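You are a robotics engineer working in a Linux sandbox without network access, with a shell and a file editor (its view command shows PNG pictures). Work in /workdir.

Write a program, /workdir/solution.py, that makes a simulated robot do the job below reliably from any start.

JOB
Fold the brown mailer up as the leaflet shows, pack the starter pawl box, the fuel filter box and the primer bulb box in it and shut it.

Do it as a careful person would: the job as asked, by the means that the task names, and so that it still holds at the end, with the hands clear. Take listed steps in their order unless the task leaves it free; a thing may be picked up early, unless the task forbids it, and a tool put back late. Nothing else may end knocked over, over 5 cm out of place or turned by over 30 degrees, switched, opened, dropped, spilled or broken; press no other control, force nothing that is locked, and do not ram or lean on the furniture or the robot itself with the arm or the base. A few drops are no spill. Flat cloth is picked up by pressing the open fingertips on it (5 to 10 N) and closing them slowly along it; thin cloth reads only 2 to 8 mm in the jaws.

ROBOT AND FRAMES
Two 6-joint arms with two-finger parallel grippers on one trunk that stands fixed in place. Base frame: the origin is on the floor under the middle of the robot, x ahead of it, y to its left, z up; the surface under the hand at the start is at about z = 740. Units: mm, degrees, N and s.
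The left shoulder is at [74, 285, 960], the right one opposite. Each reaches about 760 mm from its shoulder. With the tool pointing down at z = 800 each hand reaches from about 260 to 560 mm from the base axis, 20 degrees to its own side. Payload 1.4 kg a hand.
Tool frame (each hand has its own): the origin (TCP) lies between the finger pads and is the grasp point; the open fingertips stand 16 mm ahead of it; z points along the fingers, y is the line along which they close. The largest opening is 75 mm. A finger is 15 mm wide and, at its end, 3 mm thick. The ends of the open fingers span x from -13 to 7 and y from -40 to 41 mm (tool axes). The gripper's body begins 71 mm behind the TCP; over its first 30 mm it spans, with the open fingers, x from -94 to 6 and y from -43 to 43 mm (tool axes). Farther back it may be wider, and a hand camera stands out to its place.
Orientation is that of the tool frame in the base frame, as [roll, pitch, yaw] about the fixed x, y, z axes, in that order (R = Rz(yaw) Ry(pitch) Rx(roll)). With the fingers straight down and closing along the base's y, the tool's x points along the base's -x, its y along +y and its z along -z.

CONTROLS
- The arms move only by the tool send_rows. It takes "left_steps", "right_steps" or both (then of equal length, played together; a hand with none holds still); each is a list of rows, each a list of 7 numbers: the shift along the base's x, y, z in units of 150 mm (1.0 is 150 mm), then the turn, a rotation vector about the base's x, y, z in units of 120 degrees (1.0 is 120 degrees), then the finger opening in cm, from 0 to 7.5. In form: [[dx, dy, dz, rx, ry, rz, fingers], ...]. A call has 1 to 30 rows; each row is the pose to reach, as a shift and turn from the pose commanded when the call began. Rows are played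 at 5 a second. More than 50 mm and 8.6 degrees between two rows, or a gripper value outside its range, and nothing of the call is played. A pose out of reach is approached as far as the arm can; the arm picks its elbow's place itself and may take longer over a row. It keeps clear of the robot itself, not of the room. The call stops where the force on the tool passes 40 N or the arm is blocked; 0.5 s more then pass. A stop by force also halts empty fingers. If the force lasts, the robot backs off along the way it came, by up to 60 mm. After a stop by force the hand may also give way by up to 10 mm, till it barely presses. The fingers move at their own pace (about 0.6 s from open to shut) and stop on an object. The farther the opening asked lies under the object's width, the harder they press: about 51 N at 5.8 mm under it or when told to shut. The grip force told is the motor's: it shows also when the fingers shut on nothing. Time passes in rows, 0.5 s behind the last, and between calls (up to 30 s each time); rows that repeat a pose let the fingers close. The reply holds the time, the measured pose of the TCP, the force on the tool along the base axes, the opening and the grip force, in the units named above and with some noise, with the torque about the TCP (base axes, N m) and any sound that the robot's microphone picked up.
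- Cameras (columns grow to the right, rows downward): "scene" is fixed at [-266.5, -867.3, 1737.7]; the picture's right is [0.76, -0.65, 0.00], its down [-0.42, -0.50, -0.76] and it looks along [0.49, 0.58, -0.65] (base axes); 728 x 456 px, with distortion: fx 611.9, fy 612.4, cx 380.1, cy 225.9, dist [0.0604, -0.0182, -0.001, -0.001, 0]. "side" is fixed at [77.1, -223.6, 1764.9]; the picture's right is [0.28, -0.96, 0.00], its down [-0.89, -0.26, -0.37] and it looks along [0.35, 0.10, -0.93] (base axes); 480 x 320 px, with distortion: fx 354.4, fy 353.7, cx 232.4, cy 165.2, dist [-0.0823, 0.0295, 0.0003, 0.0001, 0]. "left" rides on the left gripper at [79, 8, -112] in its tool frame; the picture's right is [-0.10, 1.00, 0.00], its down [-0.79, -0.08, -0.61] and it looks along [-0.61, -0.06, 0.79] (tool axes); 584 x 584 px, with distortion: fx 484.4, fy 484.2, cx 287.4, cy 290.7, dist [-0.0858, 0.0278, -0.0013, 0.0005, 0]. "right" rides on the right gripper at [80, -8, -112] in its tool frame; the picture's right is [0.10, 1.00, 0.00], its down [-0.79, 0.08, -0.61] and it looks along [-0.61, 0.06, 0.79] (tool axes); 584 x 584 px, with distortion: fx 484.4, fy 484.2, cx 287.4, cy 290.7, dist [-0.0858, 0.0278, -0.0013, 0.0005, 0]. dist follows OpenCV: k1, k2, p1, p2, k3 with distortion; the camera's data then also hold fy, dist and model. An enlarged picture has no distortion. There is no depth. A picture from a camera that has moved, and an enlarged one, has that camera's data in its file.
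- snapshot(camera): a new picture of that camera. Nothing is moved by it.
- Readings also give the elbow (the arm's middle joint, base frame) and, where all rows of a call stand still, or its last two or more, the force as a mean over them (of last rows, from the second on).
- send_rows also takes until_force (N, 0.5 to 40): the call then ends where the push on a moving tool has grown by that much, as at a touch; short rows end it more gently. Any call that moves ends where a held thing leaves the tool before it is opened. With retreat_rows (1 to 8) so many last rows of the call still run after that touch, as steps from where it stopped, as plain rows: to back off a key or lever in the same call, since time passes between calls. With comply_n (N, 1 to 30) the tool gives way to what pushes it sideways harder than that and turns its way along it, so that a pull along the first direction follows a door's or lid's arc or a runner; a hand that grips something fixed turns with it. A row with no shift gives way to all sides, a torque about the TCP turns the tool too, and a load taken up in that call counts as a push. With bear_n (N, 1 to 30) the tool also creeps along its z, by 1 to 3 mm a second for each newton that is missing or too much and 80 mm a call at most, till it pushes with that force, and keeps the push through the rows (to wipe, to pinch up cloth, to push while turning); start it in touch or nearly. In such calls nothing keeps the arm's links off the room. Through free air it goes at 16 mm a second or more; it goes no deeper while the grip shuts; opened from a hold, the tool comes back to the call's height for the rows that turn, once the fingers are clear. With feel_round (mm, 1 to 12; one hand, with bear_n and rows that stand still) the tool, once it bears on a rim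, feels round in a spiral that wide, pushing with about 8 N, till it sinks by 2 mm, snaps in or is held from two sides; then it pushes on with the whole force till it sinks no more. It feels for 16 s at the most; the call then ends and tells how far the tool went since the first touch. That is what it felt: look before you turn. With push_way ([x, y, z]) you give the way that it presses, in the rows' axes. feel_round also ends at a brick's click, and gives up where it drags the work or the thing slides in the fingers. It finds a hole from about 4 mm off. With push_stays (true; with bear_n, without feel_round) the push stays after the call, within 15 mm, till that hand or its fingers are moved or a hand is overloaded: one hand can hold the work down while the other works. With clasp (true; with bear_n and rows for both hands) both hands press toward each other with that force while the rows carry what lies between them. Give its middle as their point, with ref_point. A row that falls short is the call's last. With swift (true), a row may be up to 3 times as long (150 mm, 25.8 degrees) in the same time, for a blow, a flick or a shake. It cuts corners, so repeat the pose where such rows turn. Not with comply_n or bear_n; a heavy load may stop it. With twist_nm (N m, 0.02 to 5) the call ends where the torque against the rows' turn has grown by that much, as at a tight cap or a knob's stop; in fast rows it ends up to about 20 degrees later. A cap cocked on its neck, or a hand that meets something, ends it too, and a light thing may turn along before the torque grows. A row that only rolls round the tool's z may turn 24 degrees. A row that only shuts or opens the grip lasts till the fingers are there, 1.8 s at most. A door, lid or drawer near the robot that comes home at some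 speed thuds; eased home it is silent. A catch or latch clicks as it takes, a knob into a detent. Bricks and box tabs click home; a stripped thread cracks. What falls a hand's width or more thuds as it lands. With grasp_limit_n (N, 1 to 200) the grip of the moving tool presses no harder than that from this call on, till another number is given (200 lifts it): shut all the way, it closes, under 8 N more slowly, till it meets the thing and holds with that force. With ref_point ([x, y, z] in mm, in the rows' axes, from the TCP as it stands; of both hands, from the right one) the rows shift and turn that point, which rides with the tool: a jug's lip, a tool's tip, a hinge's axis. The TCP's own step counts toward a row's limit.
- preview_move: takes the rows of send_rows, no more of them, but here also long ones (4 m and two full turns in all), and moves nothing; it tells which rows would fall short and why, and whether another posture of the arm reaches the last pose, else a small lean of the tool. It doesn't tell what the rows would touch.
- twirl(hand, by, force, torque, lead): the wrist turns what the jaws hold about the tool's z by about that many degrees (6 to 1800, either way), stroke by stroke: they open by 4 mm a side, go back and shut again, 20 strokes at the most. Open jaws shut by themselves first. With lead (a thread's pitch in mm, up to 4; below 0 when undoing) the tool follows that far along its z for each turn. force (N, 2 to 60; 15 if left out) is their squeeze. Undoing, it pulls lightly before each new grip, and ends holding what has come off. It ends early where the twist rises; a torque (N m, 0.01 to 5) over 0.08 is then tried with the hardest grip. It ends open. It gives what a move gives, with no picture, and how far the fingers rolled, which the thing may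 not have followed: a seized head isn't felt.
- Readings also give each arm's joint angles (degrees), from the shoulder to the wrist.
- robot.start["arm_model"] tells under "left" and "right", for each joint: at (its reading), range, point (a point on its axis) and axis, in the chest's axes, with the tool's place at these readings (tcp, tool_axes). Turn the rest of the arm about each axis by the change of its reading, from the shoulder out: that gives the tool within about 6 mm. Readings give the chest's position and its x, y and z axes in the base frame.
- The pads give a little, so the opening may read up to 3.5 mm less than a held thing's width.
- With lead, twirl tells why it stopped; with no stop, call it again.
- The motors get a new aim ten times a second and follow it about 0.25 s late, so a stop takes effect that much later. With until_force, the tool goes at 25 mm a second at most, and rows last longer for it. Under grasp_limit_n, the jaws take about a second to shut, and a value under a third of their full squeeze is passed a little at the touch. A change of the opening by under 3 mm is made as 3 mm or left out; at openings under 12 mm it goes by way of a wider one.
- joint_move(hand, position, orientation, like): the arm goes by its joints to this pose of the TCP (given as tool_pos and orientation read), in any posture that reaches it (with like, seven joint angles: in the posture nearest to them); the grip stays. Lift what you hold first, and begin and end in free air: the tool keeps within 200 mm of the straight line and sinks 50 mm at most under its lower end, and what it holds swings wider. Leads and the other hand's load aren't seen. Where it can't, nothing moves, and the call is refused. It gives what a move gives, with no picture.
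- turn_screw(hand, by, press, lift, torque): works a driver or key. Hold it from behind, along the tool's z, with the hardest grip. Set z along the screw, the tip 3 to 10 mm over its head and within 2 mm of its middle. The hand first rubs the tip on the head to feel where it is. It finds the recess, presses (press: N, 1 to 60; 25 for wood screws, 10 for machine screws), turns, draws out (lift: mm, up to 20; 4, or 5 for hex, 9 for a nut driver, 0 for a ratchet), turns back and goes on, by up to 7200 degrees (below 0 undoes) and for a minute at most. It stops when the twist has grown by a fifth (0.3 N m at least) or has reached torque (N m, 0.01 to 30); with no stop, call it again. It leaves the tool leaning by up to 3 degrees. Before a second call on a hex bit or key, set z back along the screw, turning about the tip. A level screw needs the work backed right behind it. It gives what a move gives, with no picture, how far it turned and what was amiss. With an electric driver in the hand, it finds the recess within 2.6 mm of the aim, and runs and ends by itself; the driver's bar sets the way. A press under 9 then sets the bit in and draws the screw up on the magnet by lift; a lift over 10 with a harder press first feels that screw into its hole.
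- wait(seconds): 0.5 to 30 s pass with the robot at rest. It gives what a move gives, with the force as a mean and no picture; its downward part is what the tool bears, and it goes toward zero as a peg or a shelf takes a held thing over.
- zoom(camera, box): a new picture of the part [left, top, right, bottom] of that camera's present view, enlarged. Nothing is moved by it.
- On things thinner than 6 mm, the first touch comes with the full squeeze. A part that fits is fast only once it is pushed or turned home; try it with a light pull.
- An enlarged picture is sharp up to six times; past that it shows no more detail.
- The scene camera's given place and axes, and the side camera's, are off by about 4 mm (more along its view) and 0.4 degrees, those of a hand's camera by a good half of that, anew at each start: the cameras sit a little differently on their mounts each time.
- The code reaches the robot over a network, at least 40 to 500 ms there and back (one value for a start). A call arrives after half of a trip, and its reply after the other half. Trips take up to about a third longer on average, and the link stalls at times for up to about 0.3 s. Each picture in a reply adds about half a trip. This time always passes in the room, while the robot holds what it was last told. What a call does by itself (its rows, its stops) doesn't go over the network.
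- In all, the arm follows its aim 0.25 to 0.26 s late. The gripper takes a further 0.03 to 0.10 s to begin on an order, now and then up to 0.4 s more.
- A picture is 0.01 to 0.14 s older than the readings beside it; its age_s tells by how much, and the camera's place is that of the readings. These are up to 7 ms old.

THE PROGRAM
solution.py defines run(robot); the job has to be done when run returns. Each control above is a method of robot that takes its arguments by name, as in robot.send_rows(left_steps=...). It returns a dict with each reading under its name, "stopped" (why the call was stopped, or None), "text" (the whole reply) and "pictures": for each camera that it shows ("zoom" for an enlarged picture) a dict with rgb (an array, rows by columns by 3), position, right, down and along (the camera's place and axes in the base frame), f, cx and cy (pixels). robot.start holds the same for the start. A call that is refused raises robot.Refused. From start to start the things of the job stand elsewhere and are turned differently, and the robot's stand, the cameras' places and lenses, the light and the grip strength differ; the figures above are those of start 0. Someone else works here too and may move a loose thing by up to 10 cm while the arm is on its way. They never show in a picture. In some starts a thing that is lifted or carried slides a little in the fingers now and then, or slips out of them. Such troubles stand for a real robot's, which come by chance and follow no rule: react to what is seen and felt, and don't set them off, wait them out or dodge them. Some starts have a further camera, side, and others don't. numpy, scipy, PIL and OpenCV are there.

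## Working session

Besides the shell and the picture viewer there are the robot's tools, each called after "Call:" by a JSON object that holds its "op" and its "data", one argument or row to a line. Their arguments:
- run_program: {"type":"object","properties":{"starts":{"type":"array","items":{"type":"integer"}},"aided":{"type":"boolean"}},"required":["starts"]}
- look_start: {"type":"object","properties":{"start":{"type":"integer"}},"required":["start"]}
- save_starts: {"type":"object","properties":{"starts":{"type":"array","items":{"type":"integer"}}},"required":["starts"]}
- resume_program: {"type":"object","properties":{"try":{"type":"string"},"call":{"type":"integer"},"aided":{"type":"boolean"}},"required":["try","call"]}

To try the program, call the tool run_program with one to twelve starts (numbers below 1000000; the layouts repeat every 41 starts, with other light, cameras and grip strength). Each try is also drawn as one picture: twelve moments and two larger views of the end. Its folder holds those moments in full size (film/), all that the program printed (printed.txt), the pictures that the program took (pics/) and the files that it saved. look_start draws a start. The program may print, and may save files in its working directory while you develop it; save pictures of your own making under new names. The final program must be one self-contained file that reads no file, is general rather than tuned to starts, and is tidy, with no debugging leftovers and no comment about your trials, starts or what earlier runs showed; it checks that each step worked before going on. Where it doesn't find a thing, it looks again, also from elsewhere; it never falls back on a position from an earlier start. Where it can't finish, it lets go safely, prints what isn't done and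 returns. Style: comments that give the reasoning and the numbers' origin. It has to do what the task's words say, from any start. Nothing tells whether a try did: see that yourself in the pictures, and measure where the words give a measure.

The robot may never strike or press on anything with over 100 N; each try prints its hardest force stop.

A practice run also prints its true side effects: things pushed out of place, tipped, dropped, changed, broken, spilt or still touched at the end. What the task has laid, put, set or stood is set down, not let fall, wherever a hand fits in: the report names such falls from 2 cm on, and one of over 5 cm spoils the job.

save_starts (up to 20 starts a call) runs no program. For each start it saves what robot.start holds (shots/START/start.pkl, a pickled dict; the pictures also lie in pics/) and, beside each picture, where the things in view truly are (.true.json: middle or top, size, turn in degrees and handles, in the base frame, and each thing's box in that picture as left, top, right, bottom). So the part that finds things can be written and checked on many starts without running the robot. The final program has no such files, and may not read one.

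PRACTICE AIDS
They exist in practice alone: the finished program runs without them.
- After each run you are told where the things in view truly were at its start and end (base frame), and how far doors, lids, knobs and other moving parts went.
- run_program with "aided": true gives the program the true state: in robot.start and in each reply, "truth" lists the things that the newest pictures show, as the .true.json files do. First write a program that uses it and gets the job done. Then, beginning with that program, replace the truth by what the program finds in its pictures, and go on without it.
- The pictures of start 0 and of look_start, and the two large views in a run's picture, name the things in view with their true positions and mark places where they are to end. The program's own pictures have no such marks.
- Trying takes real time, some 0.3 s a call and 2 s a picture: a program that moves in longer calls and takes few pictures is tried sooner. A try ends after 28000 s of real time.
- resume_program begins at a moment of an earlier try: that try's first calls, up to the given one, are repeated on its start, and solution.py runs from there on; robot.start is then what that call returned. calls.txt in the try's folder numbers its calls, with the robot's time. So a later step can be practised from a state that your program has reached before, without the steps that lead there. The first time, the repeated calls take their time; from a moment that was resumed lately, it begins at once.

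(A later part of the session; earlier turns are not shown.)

```bash
cd /workdir; cat src/d_cam.py src/e_box.py
```

```text
# ---------------------------------------------------------------- cameras

OTHER, TEAL, CARD, YELLOW, BLUE, GREEN = range(6)


def colour_classes(rgb):
    """Sort pixels by their log colour ratios. Taking these relative to the teal bench removes the camera's cast."""
    logs = np.log(rgb + 8)
    red, blue = logs[..., 0] - logs[..., 1], logs[..., 2] - logs[..., 1]
    bench = (abs(red + .38) < .21) & (abs(blue) < .2) & (rgb[..., 1] > 60)
    cast = (np.median(red[bench]), np.median(blue[bench])) if bench.sum() > 2000 else (-.28, -.03)
    red, blue = red - cast[0], blue - cast[1]
    # measured centres: card (.49, -.3), yellow (.45, -.9), blue (-.2, .55), green (-.3, -.45), grey (.3, 0)
    kinds = np.select([rgb.max(2) < 32, (blue < -.62) & (red > .2) & (red < -.75 * blue), (blue > .3) & (red < .2), (blue < -.27) & (red < .03),
                       (red > .35) & (blue < -.15), (red < .17) & (red > -.3) & (abs(blue) < .17)], [OTHER, YELLOW, BLUE, GREEN, CARD, TEAL], OTHER)
    return kinds.astype(np.uint8)


class View:
    """One picture with its camera."""

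    def __init__(self, picture):
        self.rgb = picture["rgb"]
        self.K = np.array([[picture["f"], 0, picture["cx"]], [0, picture.get("fy", picture["f"]), picture["cy"]], [0, 0, 1.0]])
        self.dist = np.array(picture.get("dist", [0] * 5), float)
        U, _, Vt = np.linalg.svd(np.array([picture["right"], picture["down"], picture["along"]], float).T)
        self.C, self.R = np.array(picture["position"], float), U @ Vt
        self.smooth = cv2.GaussianBlur(self.rgb.astype(np.float32), (0, 0), 0.8)
        self.kind = colour_classes(self.smooth)
        self.hidden = np.zeros(self.kind.shape, bool)

    def project(self, X):
        c = (np.asarray(X, float) - self.C) @ self.R
        depth = np.maximum(c[..., 2], 1.0)
        x, y = c[..., 0] / depth, c[..., 1] / depth
        k1, k2, p1, p2, k3 = self.dist
        r2 = np.minimum(x * x + y * y, 1.5)
        gain = 1 + r2 * (k1 + r2 * (k2 + r2 * k3))
        x, y = x * gain + 2 * p1 * x * y + p2 * (r2 + 2 * x * x), y * gain + p1 * (r2 + 2 * y * y) + 2 * p2 * x * y
        return np.stack([self.K[0, 0] * x + self.K[0, 2], self.K[1, 1] * y + self.K[1, 2]], -1)

    def rays(self, pixels):
        """Viewing directions in the camera's own axes."""
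        flat = cv2.undistortPointsIter(np.asarray(pixels, float).reshape(-1, 1, 2), self.K, self.dist, None, None, (3, 20, 1e-6))
        return np.c_[flat.reshape(-1, 2), np.ones(len(flat))]

    def on_level(self, pixels, z):
        """Where the rays through these pixels come down to the height z."""
        ways = self.rays(pixels) @ self.R.T
        return self.C + ways * (z - self.C[2]) / np.minimum(ways[:, 2:], -.01)

    def kind_at(self, X):
        """The colour class at which each point is seen; -1 where it is out of sight."""
        x, y = np.clip(self.project(X), -5, 5000).astype(np.float32).transpose(2, 0, 1)
        return cv2.remap(np.where(self.hidden, -1, self.kind.astype(np.int16)), x, y, cv2.INTER_NEAREST, borderValue=-1)

    def silhouette(self, faces):
        mask = np.zeros(self.kind.shape, np.uint8)
        corners = np.round(np.clip(self.project(np.vstack(faces)), -3000, 3000) * 16).astype(np.int32)
        for outline in np.split(corners, np.cumsum([len(face) for face in faces])[:-1]):
            cv2.fillPoly(mask, [outline], 255, cv2.LINE_AA, 4)
        return mask

    def hide_balls(self, centres, radii):
        mask = np.zeros(self.hidden.shape, np.uint8)
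        ahead = (centres - self.C) @ self.R
        for pixel, (x, y, depth), radius in zip(self.project(centres), ahead, radii):
            if depth > .6 * np.hypot(x, y) and depth > radius:
                cv2.circle(mask, tuple(pixel.astype(int).tolist()), int(self.K[0, 0] * (radius + 20) / depth), 1, -1)
        self.hidden |= (mask > 0) & (self.kind == OTHER)

    def hide_own_fingers(self, P, R, opening):
        mask = np.zeros(self.hidden.shape, np.uint8)
        for s in (-1, 1):
            corners = [(x, s * (opening / 2 + y), z) for x, thick, z in ((6, 3, 0), (-4, 3, 0), (7, 28, -72), (-60, 20, -72)) for y in (0, thick)]
            cv2.fillConvexPoly(mask, cv2.convexHull(self.project(P + np.array(corners) @ R.T).astype(np.int32)), 1)
        mask[int(.76 * len(mask)):] = 1  # the fingers' rail
        self.hidden |= cv2.dilate(mask, np.ones((17, 17), np.uint8)) > 0
        self.tip_pixels = self.project(P + np.array([[5, s * (opening / 2 + 1.6), 0] for s in (-1, 1)]) @ R.T)


def card_outline(view):
    """Sub-pixel points on the border of the brown card, with their outward normals."""
    f = view.smooth
    warmth = f[..., 0] - f[..., 2]
    chroma = warmth / (f.sum(2) + 30)
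    likely = (chroma > 0.12) & (f[..., 0] > 70) & ~view.hidden
    if likely.sum() < 200:
        return np.zeros((0, 2)), np.zeros((0, 2))
    level = np.median(warmth[likely])
    card = ((chroma > 0.6 * np.median(chroma[likely])) & (warmth > 0.4 * level)).astype(np.uint8)
    loops = [c[:, 0] for c in cv2.findContours(card, cv2.RETR_LIST, cv2.CHAIN_APPROX_NONE)[0] if len(c) > 15]
    if not loops:
        return np.zeros((0, 2)), np.zeros((0, 2))
    x, y = np.vstack(loops).T
    soft = cv2.GaussianBlur(warmth, (0, 0), 1.0)
    slope = np.c_[cv2.Sobel(soft, cv2.CV_32F, 1, 0)[y, x], cv2.Sobel(soft, cv2.CV_32F, 0, 1)[y, x]] / 8
    steep = np.linalg.norm(slope, axis=1)
    height, width = warmth.shape
    keep = (steep > level * 0.06) & (x > 4) & (y > 4) & (x < width - 5) & (y < height - 5) & ~view.hidden[y, x]
    pixels, normals = np.c_[x, y][keep].astype(np.float32), -slope[keep] / steep[keep, None]
    if not keep.any():
        return pixels, normals
    offsets = np.arange(-3, 3.01, 0.5, dtype=np.float32)
    probe = pixels[:, None] + offsets[None, :, None] * normals[:, None]
    fall = np.maximum(-np.diff(cv2.remap(f[..., 0], probe[..., 0], probe[..., 1], cv2.INTER_LINEAR)), 0) ** 3 + 1e-6
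    return pixels + ((fall @ (offsets[:-1] + .25)) / fall.sum(1))[:, None] * normals, normals


def flat_border():
    """Points and outward normals all round the flat blank and its four slots."""
    shapes = [np.array(p[3], np.float32) for p in PANELS.values()]
    slots = [np.array([(88.9, 17.9), (88.9, 41.4), (93.5, 41.4), (93.5, 17.9)], np.float32)[::su * sv] * np.float32([su, sv])
             for su in (1, -1) for sv in (1, -1)]
    points, normals = [], []
    for k, loop in enumerate(shapes + slots):
        for a, b in zip(loop, np.roll(loop, -1, 0)):
            count = max(1, int(np.linalg.norm(b - a) * 2))
            normal = unit([b[1] - a[1], a[0] - b[0]])
            for p in a + (np.arange(count)[:, None] + .5) / count * (b - a):
                beyond = tuple(map(float, p + 0.7 * normal))
                if k >= len(shapes) or all(cv2.pointPolygonTest(s, beyond, False) < 0 for s in shapes):
                    points.append(p)
                    normals.append(normal)
    return np.array(points), np.array(normals)


BORDER, BORDER_NORMALS = flat_border()
BORDER_TREE = cKDTree(np.hstack([BORDER, 6 * BORDER_NORMALS]))
AHEAD = np.array([0, 0, 150.0])  # a camera's place is expressed at this point before it, where the fingers work


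def camera_over_blank(view, mailer, spread=(15, 5)):
    """Pose of the camera in the flat blank's frame, from the blank's outline; None if it does not fit."""
    pixels, normals = card_outline(view)
    if len(pixels) < 100:
        return None
    rays, beside = view.rays(pixels), view.rays(pixels + np.c_[-normals[:, 1], normals[:, 0]])
    C0, R0 = mailer.local(view.C), mailer.axes.T @ view.R
    prior = np.diag(np.repeat([spread[0], np.radians(spread[1])], 3) ** -2.0)

    def pose(x):
        R = Rotation.from_rotvec(x[3:]).as_matrix() @ R0
        return C0 + (R0 - R) @ AHEAD + x[:3], R

    def on_card(x, r):
        C, R = pose(x)
        d = r @ R.T
        depth = (THICK - C[2]) / np.minimum(d[:, 2], -1e-3)
        return C[:2] + depth[:, None] * d[:, :2], depth

    x = np.zeros(6)
    typical = np.median(on_card(x, rays)[1])
    grain = max(1.0, typical / view.K[0, 0] / .6)
    for scale in (25, 15, 10, 6, 4, 2, 1, .6, .5, .5):
        scale = max(scale, grain / 2)
        a, depth = on_card(x, rays)
        along = on_card(x, beside)[0] - a
        outward = np.c_[-along[:, 1], along[:, 0]] / np.linalg.norm(along, axis=1)[:, None]
        i = BORDER_TREE.query(np.hstack([a, 6 * outward]))[1]
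        ok = (depth < 3 * typical) & ((outward * BORDER_NORMALS[i]).sum(1) > .7) & (np.linalg.norm(a - BORDER[i], axis=1) < 3 * scale + 1)
        if ok.sum() < 60:
            return None
        i, near = i[ok], min(typical, 200 * grain) / depth[ok]

        def gaps(x):
            return ((on_card(x, rays[ok])[0] - BORDER[i]) * BORDER_NORMALS[i]).sum(1) * near

        e = gaps(x)
        weight = 1 / np.hypot(scale, e) / 3
        J = np.stack([(gaps(x + 1e-5 * d) - e) / 1e-5 for d in np.eye(6)], 1) * weight[:, None]
        information = J.T @ J + prior
        x = x - np.linalg.solve(information, J.T @ (e * weight) + prior @ x)
    close = abs(e) < grain
    if close.sum() < 200 or np.sqrt(np.mean(np.minimum(abs(e) / grain, 1) ** 2)) > .42:
        return None
    return (*pose(x), np.linalg.inv(information))


def fingertip_rays(view):
    """Viewing directions of the two open fingers' points, dark against the card; None where they don't stand out."""
    brightness = view.smooth.max(2)
    found = []
    for x0, y0 in (view.tip_pixels - [30, 28]).astype(int):
        window = brightness[y0:y0 + 70, x0:x0 + 60]
        light, dark = np.median(window[:12]), np.percentile(window[45:], 10)
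        if light < 1.7 * dark or window[:12].min() < 0.75 * light:
            return None
        _, labels, stats, _ = cv2.connectedComponentsWithStats((window < (light + dark) / 2).astype(np.uint8))
        finger = labels == 1 + stats[1:, 4].argmax()
        top = np.flatnonzero(finger.sum(1) >= 3)[0]
        if top > 55:
            return None
        found.append([x0 + np.flatnonzero(finger[top + 2]).mean(), y0 + top])
    return view.rays(found)


class Stance:
    """How an arm stood, and how its camera sat on it by the readings, when it took a picture."""

    def __init__(self, arm, view):
        P, R = chain(arm.side, arm.q)[:2]
        self.name, self.q, self.way, self.opening = arm.name, arm.q, arm.moved, arm.gap
        self.torques = weight_torques(arm.side, arm.q)
        self.C, self.R = R.T @ (view.C - P), R.T @ view.R

    def camera(self, model):
        P, R = model.pose(self.q, self.way, self.torques)
        return P + R @ (self.C + model.camera_shift), R @ model.camera_turn @ self.R


class Sample:
    """One calibration picture: the arm's stance, its camera's pose over the blank and where it saw the fingertips."""

    def __init__(self, view, fit):
        self.stance, self.tips = view.stance, fingertip_rays(view)
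        self.C, self.R, covariance = fit
        # what the model cannot explain: about 0.7 mm and 0.2 degrees
        self.whiten = np.linalg.inv(np.linalg.cholesky(covariance + np.diag(np.repeat([.7, np.radians(.2)], 3) ** 2)))


def calibrate(arms, samples, mailer, spread=(6, 6, .6)):
    """Fit both arms' models and the blank's place to the samples. Gives the blank and each sample's misfit."""
    n = len(ArmModel.MEAN)

    def unpack(x):
        models = {name: ArmModel(arms[name].side, ArmModel.MEAN + ArmModel.SPREAD * x[k * n:k * n + n]) for k, name in enumerate(HANDS)}
        return models, Mailer(*(np.array([mailer.x, mailer.y, mailer.yaw]) + x[-3:] * spread))

    def misfits(x):
        models, blank = unpack(x)
        out = []
        for s in samples:
            model = models[s.stance.name]
            C, R = s.stance.camera(model)
            R = blank.axes.T @ R
            pose = s.whiten @ np.r_[blank.local(C) - s.C + (R - s.R) @ AHEAD, rotvec(R @ s.R.T)]
            tips = np.zeros(4)
            if s.tips is not None:
                points = np.array([[5.7, side * (s.stance.opening / 2 + 1.6), 0] for side in (-1, 1)])
                seen = (points - s.stance.C - model.camera_shift) @ model.camera_turn @ s.stance.R
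                tips = (seen[:, :2] - seen[:, 2:] * s.tips[:, :2]).ravel() / .8
            out.append(np.r_[pose, tips])
        return np.array(out)

    start = np.r_[np.concatenate([(arms[name].model.numbers - ArmModel.MEAN) / ArmModel.SPREAD for name in HANDS]), 0, 0, 0]
    x = least_squares(lambda x: np.r_[misfits(x).ravel(), x], start, loss="soft_l1", f_scale=2, ftol=1e-3).x
    models, blank = unpack(x)
    for name in HANDS:
        arms[name].model = models[name]
    return blank, np.linalg.norm(misfits(x)[:, :6], axis=1)


# ---------------------------------------------------------------- the parts boxes

# Colour, and length, width and height as measured in pictures.
PARTS = {"starter pawl box": (YELLOW, (85, 26, 22)), "fuel filter box": (BLUE, (70, 34, 24)), "primer bulb box": (GREEN, (60, 40, 20))}
# Where each goes across the mailer, which leaves 16 mm or more for a finger, and how the hand leans there, away from the wall.
SLOTS = {"starter pawl box": (-53, -9), "fuel filter box": (-7, 0), "primer bulb box": (47, 9)}
CUBE = np.array([np.roll([(side, a, b) for a, b in ((-.5, -.5), (-.5, .5), (.5, .5), (.5, -.5))], k, 1) for k in range(3) for side in (-.5, .5)])


class Box:
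    """A parts box lying on a face: its middle, the heading of its long side, and its length, width and height."""

    def __init__(self, x, y, yaw, size, base=BENCH):
        self.centre, self.yaw, self.size = np.array([x, y, base + size[2] / 2]), yaw, np.array(size, float)
        self.axes = turn(UP, yaw)

    def points(self):
        grid = np.mgrid[-.5:.5:7j, -.5:.5:3j, -.5:.5:3j].reshape(3, -1).T
        return self.centre + (grid * self.size) @ self.axes.T

    def top(self):
        return self.centre + self.size[2] / 2 * UP

    def faces(self):
        return list(self.centre + (CUBE * self.size) @ self.axes.T)

    def grip(self, pitch, end, roll=0):
        """Fingertip pose that holds the box across its width, the hand leaning toward one end with its camera.

        A hand that also leans a little across the box, by `roll`, reaches farther.
        """
        way = end * self.axes[:, 0]
        height = 5 + 6 * abs(sind(pitch)) + 6 * abs(sind(roll))
        return self.centre - 8 * sind(pitch) * way + (height - self.size[2] / 2) * UP, turn(way, roll) @ leaning(way, pitch, way)


# ---------------------------------------------------------------- finding things

class Evidence:
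    """The pixels of a view that show a thing and those that show something else; the rest tells nothing."""

    def __init__(self, view, inside, outside):
        self.view = view
        self.known = ((inside | outside) & ~view.hidden).astype(np.float32)
        self.inside = (inside & ~view.hidden).astype(np.float32)

    def error(self, faces):
        return self.view.silhouette(faces) * self.known / 255 - self.inside


def mismatch(evidence, shape):
    """How many pixels speak against the shape's silhouette."""
    faces = shape.faces()
    return sum(cv2.norm(e.error(faces), cv2.NORM_L1) for e in evidence)


def fit_shape(evidence, make, start, spread, blurs=(16, 8, 4, 2)):
    """Adjust the numbers from which `make` builds a shape until its silhouettes match. Gives them and their uncertainty.

    The numbers are in mm and degrees. Each pass blurs the differences less, so the first draws from afar and the last is exact.
    """
    start, spread = np.array(start, float), np.array(spread, float)
    x = start.copy()

    def errors(x, blur):
        faces = make(x).faces()
        small = (cv2.resize(e.error(faces), None, fx=1 / blur, fy=1 / blur, interpolation=cv2.INTER_AREA) for e in evidence)
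        return np.concatenate([cv2.GaussianBlur(image, (5, 5), 1).ravel() for image in small])

    for blur in blurs:
        for _ in range(8):
            e, probe = errors(x, blur), blur / 2
            J = np.stack([(errors(x + probe * d, blur) - errors(x - probe * d, blur)) / (2 * probe) for d in np.eye(len(x))], 1)
            information = 4 * J.T @ J + np.diag(spread ** -2.0)
            change = -np.linalg.solve(information, 4 * J.T @ e + (x - start) / spread ** 2)
            x += change * min(1, 2 * blur / max(abs(change).max(), 1e-9))
            if abs(change).max() < blur / 8:
                break
    return x, np.sqrt(np.diag(np.linalg.inv(information)))


class Chart:
    """The bench seen from above, in cells of 5 mm."""

    CELL, CORNER = 5.0, np.array([-150.0, -900.0])
    POINTS = np.dstack([*np.mgrid[-150:1000:CELL, -900:900:CELL], np.full((230, 360), BENCH)])

    @classmethod
    def draw(cls, faces, wider=0.0):
        """The cells under these outlines."""
        mask = np.zeros(cls.POINTS.shape[:2], np.uint8)
        for face in faces:
            cv2.fillPoly(mask, [np.round((np.asarray(face)[:, :2] - cls.CORNER) / cls.CELL).astype(np.int32)[:, ::-1].copy()], 1)
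        return cls.distance(mask) <= wider if wider else mask > 0

    @classmethod
    def distance(cls, cells):
        """How far each cell is from the nearest of these."""
        return cv2.distanceTransform((cells == 0).astype(np.uint8), cv2.DIST_L2, 5) * cls.CELL

    @classmethod
    def read(cls, cells, X):
        index = np.round((np.asarray(X)[..., :2] - cls.CORNER) / cls.CELL).astype(int)
        return cells[np.clip(index[..., 0], 0, len(cells) - 1), np.clip(index[..., 1], 0, cells.shape[1] - 1)]


def find_blank(views):
    """The flat blank's rough place: where its outline covers most brown and least teal, and has teal round it."""
    seen = [view.kind_at(Chart.POINTS) for view in views]
    card, teal = (sum(kinds == kind for kinds in seen) for kind in (CARD, TEAL))
    votes = ((card - teal) / np.maximum(card + teal, 1)).astype(np.float32)
    middle, best = Chart.POINTS[115, 180], (0, None)
    for yaw in range(0, 360, 5):
        outline = Chart.draw(Mailer(*middle[:2], yaw).faces())
        rim = (Chart.distance(outline) < 50) & ~outline
        around = (slice(45, 186), slice(110, 251))
        score = (cv2.filter2D(votes, -1, outline[around].astype(np.float32), borderType=cv2.BORDER_CONSTANT) / outline.sum()
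                 - cv2.filter2D(votes, -1, rim[around].astype(np.float32), borderType=cv2.BORDER_CONSTANT) / rim.sum())
        cell = np.unravel_index(score.argmax(), score.shape)
        best = max(best, (score[cell], Mailer(*Chart.POINTS[cell][:2], yaw)), key=lambda b: b[0])
    return best[1] if best[0] > .9 else None


# Flaps that move together, and the angles at which they may be found at rest.
POSTURES = {("front",): [0, 20, 40, 60, 80],
            ("back", "lid"): [(0, 0), (0, 8), (20, 5), (45, 0), (65, 0), (85, 0), (88, 25), (88, 50), (90, 70), (90, 90)],
            ("tuck",): [0, 30, 60, 90],
            **{(flap + tag,): [-12, 0, 30, 60, 88] for flap in ("frontear", "backear", "wing") for tag in "RL"},
            **{("outer" + tag, "top" + tag, "inner" + tag): [0, (20, 0, 0), (0, 25, 10), (45, 0, 0), (55, 25, 10), (50, 52, 57), (65, 70, 65), 90] for tag in "RL"}}


def fit_mailer(evidence, mailer, flaps):
    """The mailer's place and the named flaps' angles as the pictures show them, searched from what was expected."""
    area = sum(e.inside.sum() for e in evidence)

    def misfit(m):
        return mismatch(evidence, m) / max(area, 1)

    def make(x):
        return Mailer(*x[:3], mailer.angles | dict(zip(flaps, x[3:])))

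    def refine(m):
        m = make(fit_shape(evidence, make, m.place(), [40, 40, 15], (32, 16, 8))[0])
        for blurs in ((16, 8), (8, 4), (4, 2)):
            for group, postures in POSTURES.items():
                if group[0] in flaps:
                    expected = m.bent(**{flap: mailer.angles[flap] for flap in group})
                    m = min([m] + [m.bent(**dict(zip(group, np.broadcast_to(p, len(group))))) for p in postures], key=misfit)
                    if misfit(expected) < misfit(m) + .002:  # a flap within the outline could stand at any angle
                        m = expected
            m = make(fit_shape(evidence, make, [*m.place(), *(m.angles[f] for f in flaps)], [20, 20, 10] + [10] * len(flaps), blurs)[0])
        return m

    found = refine(mailer)
    if misfit(found) > .08:
        shifts = np.mgrid[-120:121:40, -120:121:40, -30:31:15].reshape(3, -1).T
        found = min(found, refine(min((Mailer(*(mailer.place() + s), mailer.angles) for s in shifts), key=misfit)), key=misfit)
    found.fit = misfit(found)
    if misfit(found) > .25:
        raise Trouble("the mailer was not recognised")
    return found


def colour_patches(view, colour, least=250):
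    """Patches of a box's colour, largest first: each one's area in square mm, its place and its pixels."""
    pixels = (view.kind == colour) & ~view.hidden
    count, labels = cv2.connectedComponents(cv2.dilate(pixels.astype(np.uint8), np.ones((13, 13), np.uint8)))
    patches = []
    for k in range(1, count):
        patch = np.argwhere(pixels & (labels == k))[:, ::-1]
        place = view.on_level([patch.mean(0)], BENCH + 15)[0]
        area = len(patch) * (np.linalg.norm(place - view.C) / view.K[0, 0]) ** 2
        if len(patch) > 30 and least < area < 6000 and place[0] < 850:
            patches.append((area, place, patch))
    return sorted(patches, key=lambda p: -p[0])


def find_box(views, key):
    """Fit a box to its colour patches on the bench. None if the views do not show it."""
    colour, size = PARTS[key]
    patches = [(*patch, view) for view in views for patch in colour_patches(view, colour)]
    for _, place, _, _ in sorted(patches, key=lambda p: -p[0])[:3]:
        evidence, fits = [], []
        for _, other, pixels, view in patches:
            if np.linalg.norm(other - place) < 60:
                near = np.zeros(view.kind.shape, np.uint8)
                cv2.fillConvexPoly(near, cv2.convexHull(pixels.astype(np.int32)), 1)
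                near = cv2.dilate(near, np.ones((15, 15), np.uint8)) > 0
                evidence.append(Evidence(view, near & (view.kind != TEAL) & (view.kind != CARD), (view.kind == TEAL) | (view.kind == CARD) & ~near))
        for sides in ((0, 1, 2), (0, 2, 1)):  # as it was laid out, or tumbled on its side
            lying = np.take(size, sides)
            yaw = min(range(0, 180, 15), key=lambda yaw: mismatch(evidence, Box(*place[:2], yaw, lying)))
            box = Box(*fit_shape(evidence, lambda x: Box(*x, lying), [*place[:2], yaw], [50, 50, 50], (8, 4, 2))[0], lying)
            box.fit = mismatch(evidence, box) / sum(e.inside.sum() for e in evidence)
            fits.append((box.fit + (.1 if sides[1] != 1 else 0), box))
        if min(fit for fit, _ in fits) < .4:
            return min(fits, key=lambda f: f[0])[1]
    return None


class Bench:
    """Where the bench top is, how far each cell of it is from the edge, and how far from the things that stand on it."""

    def __init__(self, hand_views, room_views, loose):
        close, far = (np.array([view.kind_at(Chart.POINTS) for view in views]) for views in (hand_views, room_views))
        teal, seen = (close == TEAL).any(0), (close >= 0).any(0)
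        patches = cv2.morphologyEx((teal | (far == TEAL).any(0)).astype(np.uint8), cv2.MORPH_OPEN, np.ones((5, 5), np.uint8))
        _, labels, stats, _ = cv2.connectedComponentsWithStats(patches)
        corners = cv2.convexHull(np.argwhere((stats[:, 4] > 1000)[labels] & (labels > 0)).astype(np.int32))[:, 0]
        top = Chart.draw([Chart.POINTS[tuple(corners.T)]])
        self.inland = Chart.distance(~top) - Chart.distance(top)
        covered = Chart.draw([face for thing in loose for face in thing.faces()], 35)
        things = seen & ~teal & ~covered & (self.inland > 30)
        self.free = Chart.distance(cv2.morphologyEx(things.astype(np.uint8), cv2.MORPH_OPEN, np.ones((5, 5), np.uint8)))
```

```bash
cd /workdir; cat src/f_job.py src/fa_plan.py
```

```text
# ---------------------------------------------------------------- the job

POKE = 4.0  # the opening for pushing: nearly shut, but with no squeeze that could nip the card
TOUCH = 5.0  # from the middle of the fingertips to the middle plane of a panel that they push


def leaning(way, degrees, camera):
    """Tool axes for a hand that leans from its fingertips toward `way`, with its camera on the side `camera`."""
    return tool_axes(-cosd(degrees) * UP - sind(degrees) * unit(way), x=camera)


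class Crease:
    """A panel's crease. Places are given by how far out from it they are and how far above the parent's outer face."""

    def __init__(self, mailer, panel, aside=0.0):
        parent, point, outward, _ = PANELS[panel]
        R, shift = mailer.frames()[parent]
        self.out, self.up, self.along = R @ [*outward, 0], R[:, 2], R @ [abs(outward[1]), abs(outward[0]), 0]
        self.origin = shift + R @ [*point, 0] + aside * self.along

    def leaning(self, degrees):
        """Tool axes for a hand that leans outward, square to the crease, with its camera toward the robot."""
        return leaning(self.out, degrees, self.along * np.sign(self.along @ BACKWARD))

    def at(self, out, up):
        return self.origin + self.way(out, up)

    def way(self, out, up):
        return out * self.out + up * self.up

    def polar(self, radius, angle, behind=0.0):
        """A point on the panel when bent by `angle`, or `behind` its middle plane on the outer side."""
        return self.at(0, MID) + self.turned(radius, behind, angle)

    def turned(self, radial, behind, angle):
        return self.way(radial * cosd(angle) + behind * sind(angle), radial * sind(angle) - behind * cosd(angle))

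    def angle_at(self, P, behind=0.0):
        """How far the panel is bent when it touches P."""
        d = P - self.at(0, MID)
        out, up = d @ self.out, d @ self.up
        return wrap(np.degrees(np.arctan2(up, out) + np.arcsin(behind / max(np.hypot(out, up), 10))) - 90) + 90


def sighting(side, camera, target, over=28, way=None):
    """The step that puts a hand's camera at one point and has it see another, `over` degrees off the fingers' line.

    The fingertips show at 32 degrees, so less than that is seen whole. The camera stands on the side `way` of the hand.
    """
    sight = unit(np.subtract(target, camera))
    R = tool_axes(sight, x=-UP if way is None else way) @ turn([0, 1, 0], over)
    return Step(camera - R @ [80, 8 * side, -128], R, OPEN)


class Job:
    def __init__(self, robot):
        self.rig = Rig(robot)
        self.mailer = self.bench = None
        self.samples, self.views, self.boxes, self.flaps = [], [], {}, ()
        self.station = self.stage = Mailer(398, 0, -90)

    def rest(self, name):
        """Where a hand waits: high on its own side, its camera on the place where the mailer is finished."""
        side = self.rig.arms[name].side
        return sighting(side, self.station.at(-330 * side, -50, 370), self.station.at(0, 15, 45), 25)

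    def park(self, *names):
        for name in names:
            arm, rest = self.rig.arms[name], self.rest(name)
            if np.linalg.norm(arm.step.P - rest.P) > 8:
                self.travel(name, rest, pause=1)
            if arm.adrift:
                self.rig.jump(name, rest.P + 5 * UP, rest.R)

    def off_things(self, points):
        """Distance from the things on the bench that are not part of the job. The tallest, the leaflet, leans away."""
        return Chart.read(self.bench.free, points) + .25 * (points[:, 2] - BENCH)

    def room(self, name, opening):
        """A function that tells how much room (mm) the arm has at given joint angles."""
        arm, other = self.rig.arms[name], self.rig.arms[partner(name)]
        things = cKDTree(np.vstack([self.mailer.points()] + [box.points() for box in self.boxes.values()]))
        others, sizes = map(np.concatenate, zip(*(arm_balls(other.side, q, other.gap) for q in (other.q, other.aim))))

        def room(q):
            centres, radii = arm.balls(q, opening)
            if arm.holding:
                centres, radii = np.vstack([centres, arm.model.pose(q)[0] + 22 * UP]), np.r_[radii, 45]
            apart = np.linalg.norm(centres[:, None] - others, axis=2) - sizes - 15
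            free = np.min([things.query(centres)[0], centres[:, 2] - BENCH, apart.min(1), self.off_things(centres)], 0)
            return min((free - radii).min(), body_clearance(arm.side, q) + 5)
        return room

    def travel(self, name, step, pause=0):
        """Go through free air to `step`, by the shortest of a few routes that keeps clear of everything known."""
        arm = self.rig.arms[name]
        ends = arm.step, step.after(arm.step)
        room = self.room(name, max(end.opening for end in ends))
        first, last = (self.rig.solve(name, end.P, end.R) for end in ends)

        def detours(end):
            steps = [Step(end.P + shift, end.R, end.opening) for up in (0, 45, 100, 170)
                     for shift in ([0, 0, up], [-60, 0, up], [0, 90 * arm.side, up], [-90, 120 * arm.side, up])]
            return [(s, q) for s in steps for q in [arm.model.joints(s.P, s.R)] if margin(q) > 0]

        def least(a, b, enough=20.0):
            """The least room on a leg; near the route's ends no more is asked than they have themselves."""
            count = int(np.degrees(abs(b - a).max()) / 4) + 2
            return min(min(room(q), enough) - min(enough, *(r + 1.5 * np.degrees(abs(q - end).max()) for r, end in tight))
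                       for q in np.linspace(a, b, count))

        tight = [(room(q), q) for q in (first, last)]
        starts, goals = ([(s, q, least(q, end)) for s, q in detours(e)] for e, end in zip(ends, (first, last)))
        routes = sorted(((a, b) for a in starts for b in goals), key=lambda r: np.abs(np.diff([first, r[0][1], r[1][1], last], axis=0)).max(1).sum()
                        + 1e-4 * np.linalg.norm([r[0][0].P - ends[0].P, r[1][0].P - ends[1].P]))
        best = -np.inf, [ends[1]]
        for a, b in routes:
            score = min(a[2], b[2])
            if score > best[0]:
                score = min(score, least(a[1], b[1]))
                best = max(best, (score, [s for s, end in zip((a[0], b[0]), ends) if any(s.P != end.P)] + [ends[1]]), key=lambda r: r[0])
            if best[0] > -2:
                break
        self.log('travel', name, best[0], len(best[1]), [r for r, q in tight])
        return self.rig.move(**{name: best[1]}, by_joints=True, speed=40, pause=pause)

    def hand_view(self, name):
        arm, other = self.rig.arms[name], self.rig.arms[partner(name)]
        view = View(self.rig.robot.snapshot(camera=name)["pictures"][name])
        view.hide_own_fingers(*arm.read_pose, arm.gap)
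        view.stance = Stance(arm, view)
        self.place_camera(view)
        view.hide_balls(*arm_balls(other.side, other.q, other.gap))
        return view

    def place_camera(self, view):
        view.C, view.R = view.stance.camera(self.rig.arms[view.stance.name].model)

    def overview(self, rings):
        """Pictures of the bench from high above, each arm swinging round its shoulder."""
        views = []
        for outward, radius, height, pitch in rings:
            steps = {}
            for name, arm in self.rig.arms.items():
                out = heading(outward * arm.side)
                steps[name] = Step(mount_point(arm.side) * [1, 1, 0] + radius * out + (BENCH + height) * UP, leaning(-out, pitch, -out), OPEN)
                if arm.step is None:
                    self.rig.jump(name, steps[name].P + 5 * UP, steps[name].R)
            self.rig.move(**steps, by_joints=True, speed=40, pause=2)
            views += [self.hand_view(name) for name in HANDS]
        return views

    def learn_from(self, views):
        """Keep those pictures of the flat blank whose outline fits, as samples for the calibration."""
        for view in views:
            fit = camera_over_blank(view, self.mailer)
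            if fit is None and (view.kind == CARD).mean() > .04:
                place, _ = fit_shape([self.card_evidence(view)], lambda x: Mailer(*x), self.mailer.place(), [40, 40, 6], (32, 16, 8))
                fit = camera_over_blank(view, Mailer(*place))
            if fit is not None:
                self.samples.append(Sample(view, fit))

    def card_evidence(self, view):
        """Brown counts as card only in front of the bare bench: the wall and the leaflet's pictures are brown too."""
        card = view.kind == CARD
        if self.bench is not None:
            pixels = np.mgrid[4:card.shape[0]:8, 4:card.shape[1]:8][::-1].transpose(1, 2, 0)
            behind = view.on_level(pixels.reshape(-1, 2), BENCH).reshape(*pixels.shape[:2], 3)
            bare = (Chart.read(self.bench.inland, behind) > 10) & (Chart.read(self.bench.free, behind) > 5)
            card &= cv2.resize(bare.astype(np.uint8), card.shape[::-1]) > 0
        return Evidence(view, card, view.kind == TEAL)

    def look_round(self):
        views = self.overview([(60, 220, 240, 0), (45, 290, 330, 22), (-12, 290, 330, 22), (10, 220, 240, 0), (-35, 220, 240, 0)])
        self.rig.move(**{name: self.rest(name) for name in HANDS}, by_joints=True, speed=40, pause=2)
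        return views + [self.hand_view(name) for name in HANDS]

    def take_stock(self):
        """Find the blank, the boxes and the free bench, and calibrate the arms on the blank."""
        views = self.look_round()
        scene = View(self.rig.robot.snapshot(camera="scene")["pictures"]["scene"])
        blank = find_blank([scene]) or find_blank(views + [scene])
        if blank is None:
            raise Trouble("the flat mailer was not found")
        self.mailer, self.samples = blank, []
        self.learn_from(views)
        for last in (False, True):
            self.fit_arms(6 if last else 1)
            for view in views:
                self.place_camera(view)
            self.boxes = {key: box for key in PARTS for box in [find_box(views, key)] if box}
            self.bench = Bench(views, [scene], [self.mailer, *self.boxes.values()])
            if not last:
                self.survey()
        for key in PARTS.keys() - self.boxes.keys():
            self.seek_box(key)

    def fit_arms(self, least):
        """Calibrate, leaving out pictures whose outline was matched falsely; true ones miss by 1 to 3 spreads."""
        for _ in range(3):
            if min(sum(s.stance.name == name for s in self.samples) for name in HANDS) < least:
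                break
            self.mailer, misfit = calibrate(self.rig.arms, self.samples, self.mailer, (10, 10, 2))
            self.log('calibrated', self.mailer.place(), len(misfit), misfit.max())
            if misfit.max() < 6:
                return
            self.samples = [s for s, e in zip(self.samples, misfit) if e < max(6, misfit.max() / 5)]
        raise Trouble("the arms could not be calibrated on the blank")

    def survey_poses(self, name, count):
        """Hand poses that look at the flat blank and differ as much as can be in their joint angles."""
        arm, m, room = self.rig.arms[name], self.mailer, self.room(name, OPEN)
        random = np.random.default_rng(0)
        found = []
        for _ in range(4000):
            P = m.at(random.uniform(-200, 200), random.uniform(-150, 230), random.uniform(55, 150))
            heading = np.radians(random.uniform(-120, 120) - 30 * arm.side)
            R = tool_axes([random.uniform(-.2, 1), -arm.side * random.uniform(-.3, 1.3), -1], x=[-np.cos(heading), -np.sin(heading), 0])
            camera, sight = P + R @ [80, 0, -128], R @ [-.61, 0, .79]
            body = P + np.array([[-94, 43, -87], [-94, -43, -87], [105, 0, -128], [-44, 0, -200]]) @ R.T
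            if sight[2] > -.7 or body[:, 0].min() < 200 or body[:, 2].min() < BENCH + 80 or np.linalg.norm((body - m.at(0, 0))[:, :2], axis=1).max() > 300:
                continue
            seen = ((np.c_[BORDER, np.zeros(len(BORDER))][::20] - m.local(camera)) @ m.axes.T) @ np.stack([R @ [-.79, 0, -.61], R[:, 1], sight], 1)
            seen = seen[:, :2] / seen[:, 2:]
            seen = seen[(seen[:, 0] > -.55) & (seen[:, 0] < -.08) & (abs(seen[:, 1]) < .55)]
            q = arm.model.joints(P, R)
            if len(seen) >= 22 and seen.std(0).min() > .09 and margin(q) > 5 and (P[1] - m.y) * arm.side > -80 and room(q) > 25:
                found.append((q, Step(P, R, OPEN)))
            if len(found) == 80:
                break
        joints = np.array([q for q, _ in found]) / np.radians([20, 20, 25, 30, 25, 70])
        chosen = [int(np.linalg.norm(joints - joints.mean(0), axis=1).argmin())]
        while len(chosen) < min(count, len(found)):
            chosen.append(int(np.linalg.norm(joints[:, None] - joints[chosen], axis=2).min(1).argmax()))
        return [found[i][1] for i in sorted(chosen, key=lambda i: joints[i, 5])]

    def survey(self):
        """Look at the flat blank from many hand poses, to learn from it where the hands truly are."""
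        for name in HANDS:
            for step in self.survey_poses(name, 7):
                self.travel(name, step, pause=1)
                self.learn_from([self.hand_view(name)])
            self.park(name)

    def ease(self, name, poses):
        """How easily an arm takes these poses: the least of its joints' margins (degrees) and of its room from the body (mm)."""
        arm, least = self.rig.arms[name], 90.0
        for P, R in poses:
            q = arm.model.joints(P, R)
            if margin(q) <= 0:
                return margin(q)
            least = min(least, margin(q), body_clearance(arm.side, q) - 5)
        return least

    def observe(self, *flaps, hands=HANDS):
        """Look at the mailer with the parked hands, and fit its place and the angles of the named flaps."""
        self.views = [self.hand_view(name) for name in hands]
        self.mailer = fit_mailer([self.card_evidence(view) for view in self.views], self.mailer, flaps)
        return self.mailer.angles

    def confirm(self, name):
        """Before a hand touches the mailer, the parked one checks that nobody has moved it meanwhile. Gives what it saw."""
        seen = fit_mailer([self.card_evidence(self.hand_view(partner(name)))], self.mailer, ())
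        if np.linalg.norm(seen.place() - self.mailer.place()) > 20:
            raise Trouble("the mailer has been moved")
        return seen

    # ------------------------------------------------------------ where the work is done

    def route(self, start, goal):
        """Stages for sliding the mailer to `goal`, bowed aside where something is in the way, and by how much room is still short."""
        low = start.points()
        low = start.local(low[low[:, 2] < BENCH + 70][::5])
        ends = [m.at(0, 46) for m in (start, goal)]  # the flat blank fits a circle of 250 mm round this point
        count = int(max(3, abs(wrap(goal.yaw - start.yaw)) / 6, np.linalg.norm(ends[1] - ends[0]) / 20))
        best = np.inf, None
        for size, way in [(0, 0)] + [(size, way) for size in (30, 60, 100) for way in range(0, 360, 45)]:
            if size / 10 > best[0]:
                break
            stages, short = [], 0
            for f in np.linspace(0, 1, count + 1):
                yaw = start.toward(goal, f).yaw
                middle = (1 - f) * ends[0] + f * ends[1] + size * np.sin(np.pi * f) * heading(way)
                m = Mailer(*(middle - 46 * heading(yaw + 90))[:2], yaw, start.angles)
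                room = Chart.read(self.bench.free, m.at(0, 0) + low @ m.axes.T).min()
                short = max(short, min(30, 150 * f) - room, 70 - Chart.read(self.bench.inland, middle))
                stages.append(m)
            best = min(best, (short + size / 10, stages), key=lambda b: b[0])
        return best[1], best[0]

    def plan(self):
        """Choose where the walls are raised and where the mailer is finished, and mark the bench that this needs.

        The fingers must stand upright on the bench to lift a flap's edge, and reach no farther than x = 450 that way.
        So the front and back walls are raised with the blank lying across, each on one hand's side, and the rest is done
        with its front toward the robot.
        """
        def zone(m, u, front, back):
            return np.array([m.at(-u, front), m.at(u, front), m.at(u, back), m.at(-u, back)])

        def overhang(points):
            return max(0, 20 - Chart.read(self.bench.inland, np.array(points)).min())

        def station_cost(m):
            crowded = max(0, 30 - self.bench.free[Chart.draw([zone(m, 330, -130, 130)])].min())
            return (abs(m.x - 398) + abs(m.y) / 2 + 3 * abs(m.yaw + 90)
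                    + 5 * (overhang([m.at(u, v) for u, v in ((-250, 0), (250, 0), (-98, -45), (98, -45))]) + crowded))

        def stage_cost(m):
            crowded = max(0, 30 - self.bench.free[Chart.draw([zone(m, 90, -220, 390)])].min())
            short = self.route(self.mailer, m)[1] + self.route(m.bent(front=84, back=78), self.station)[1]
            return (abs(m.x - 370) / 2 + abs(abs(m.y) - 30) / 2 + abs(wrap(m.yaw - self.mailer.yaw))
                    + 5 * (overhang([m.at(0, v) + [x, 0, 0] for x in (-10, 70) for v in (-140, 305)]) + crowded + short))

        self.station = min((Mailer(x, y, yaw) for x in (398, 410) for y in range(-60, 61, 20) for yaw in range(-98, -81, 4)), key=station_cost)
        self.stage = min((Mailer(x, s * y, 90 + 83 * s) for s in (1, -1) for x in (345, 370, 395) for y in (0, 30, 60)), key=stage_cost)
        slides = self.route(self.mailer, self.stage)[0] + self.route(self.stage.bent(front=84, back=78), self.station)[0]
        hands = [zone(self.stage, 130, -250, 420), zone(self.station, 290, -140, 130)]
        shadow = zone(self.station, 125, 0, 400)  # a box there could not be reached past the standing lid
        self.needed = Chart.distance(Chart.draw([face for m in slides for face in m.faces()] + hands + [shadow]))
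        self.log('plan', self.station.place(), station_cost(self.station), self.stage.place(), stage_cost(self.stage))

    # ------------------------------------------------------------ sliding the flat blank

    def drag(self, stages):
        """Press both hands on the flat blank and slide it through the stages, as far as one hold allows.

        The fingertips grip the card better than the card grips the bench.
        """
        rig = self.rig
        spots = np.mgrid[-200:201:25, -100:275:25].reshape(2, -1).T
        on_card = [any(cv2.pointPolygonTest(np.float32(panel[3]), tuple(map(float, p)), False) >= 0 for panel in PANELS.values()) for p in spots]
        spots = spots[on_card & (cKDTree(BORDER).query(spots)[0] > 18)]
        tracks = np.array([[m.at(u, v, THICK) for m in stages] for u, v in spots])
        axes = {name: leaning([-.5, arm.side, 0], 18, BACKWARD) for name, arm in rig.arms.items()}
        left, right = (np.array([[self.ease(name, [(P + 15 * BACKWARD, axes[name]), (P + 40 * UP, axes[name])]) > 10 for P in track] for track in tracks])
                       & (Chart.read(self.bench.inland, tracks) > 15) for name in HANDS)
        apart = tracks[:, None] - tracks
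        counts = np.cumprod(left[:, None] & right & (apart[..., 1] > 150), axis=2).sum(2)
        off_middle = np.linalg.norm((tracks[:, None] + tracks).mean(2) / 2 - [370, 0, BENCH], axis=2)
        merit = 1000 * counts - abs(np.linalg.norm(apart[:, :, 0], axis=2) - 250) - off_middle
        pair = np.unravel_index(merit.argmax(), merit.shape)
        count = counts[pair]
        if count < 2:
            raise Trouble("the blank is out of reach")
        ways = {name: tracks[k, :count] for name, k in zip(HANDS, pair)}
        for name in HANDS:
            self.travel(name, Step(ways[name][0] + 40 * UP, axes[name], POKE))
        rig.move(**{name: [Step(way[0]), Step(way[0], push=-7 * UP)] for name, way in ways.items()}, speed=12, pause=1)
        self.note(f'drag {spots[list(pair)].tolist()} {count}/{len(stages)}', *HANDS)
        rig.move(**{name: [Step(b, push=3.5 * unit(b - a + 1e-3) - 7 * UP) for a, b in zip(way, way[1:])] for name, way in ways.items()}, speed=12, pause=1)
        self.note('dragged', *HANDS)
        self.mailer = stages[count - 1]
        rig.move(**{name: [Step(way[-1]), Step(way[-1] + 50 * UP)] for name, way in ways.items()})

    def lay_across(self):
        for _ in range(6):
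            self.clear_boxes()
            self.observe()
            m = self.mailer
            if np.hypot(m.x - self.stage.x, m.y - self.stage.y) < 30 and self.wall_ease(m) > 12:
                return
            self.drag(self.route(m, self.stage)[0])
        raise Trouble("the blank did not follow the fingers")
```

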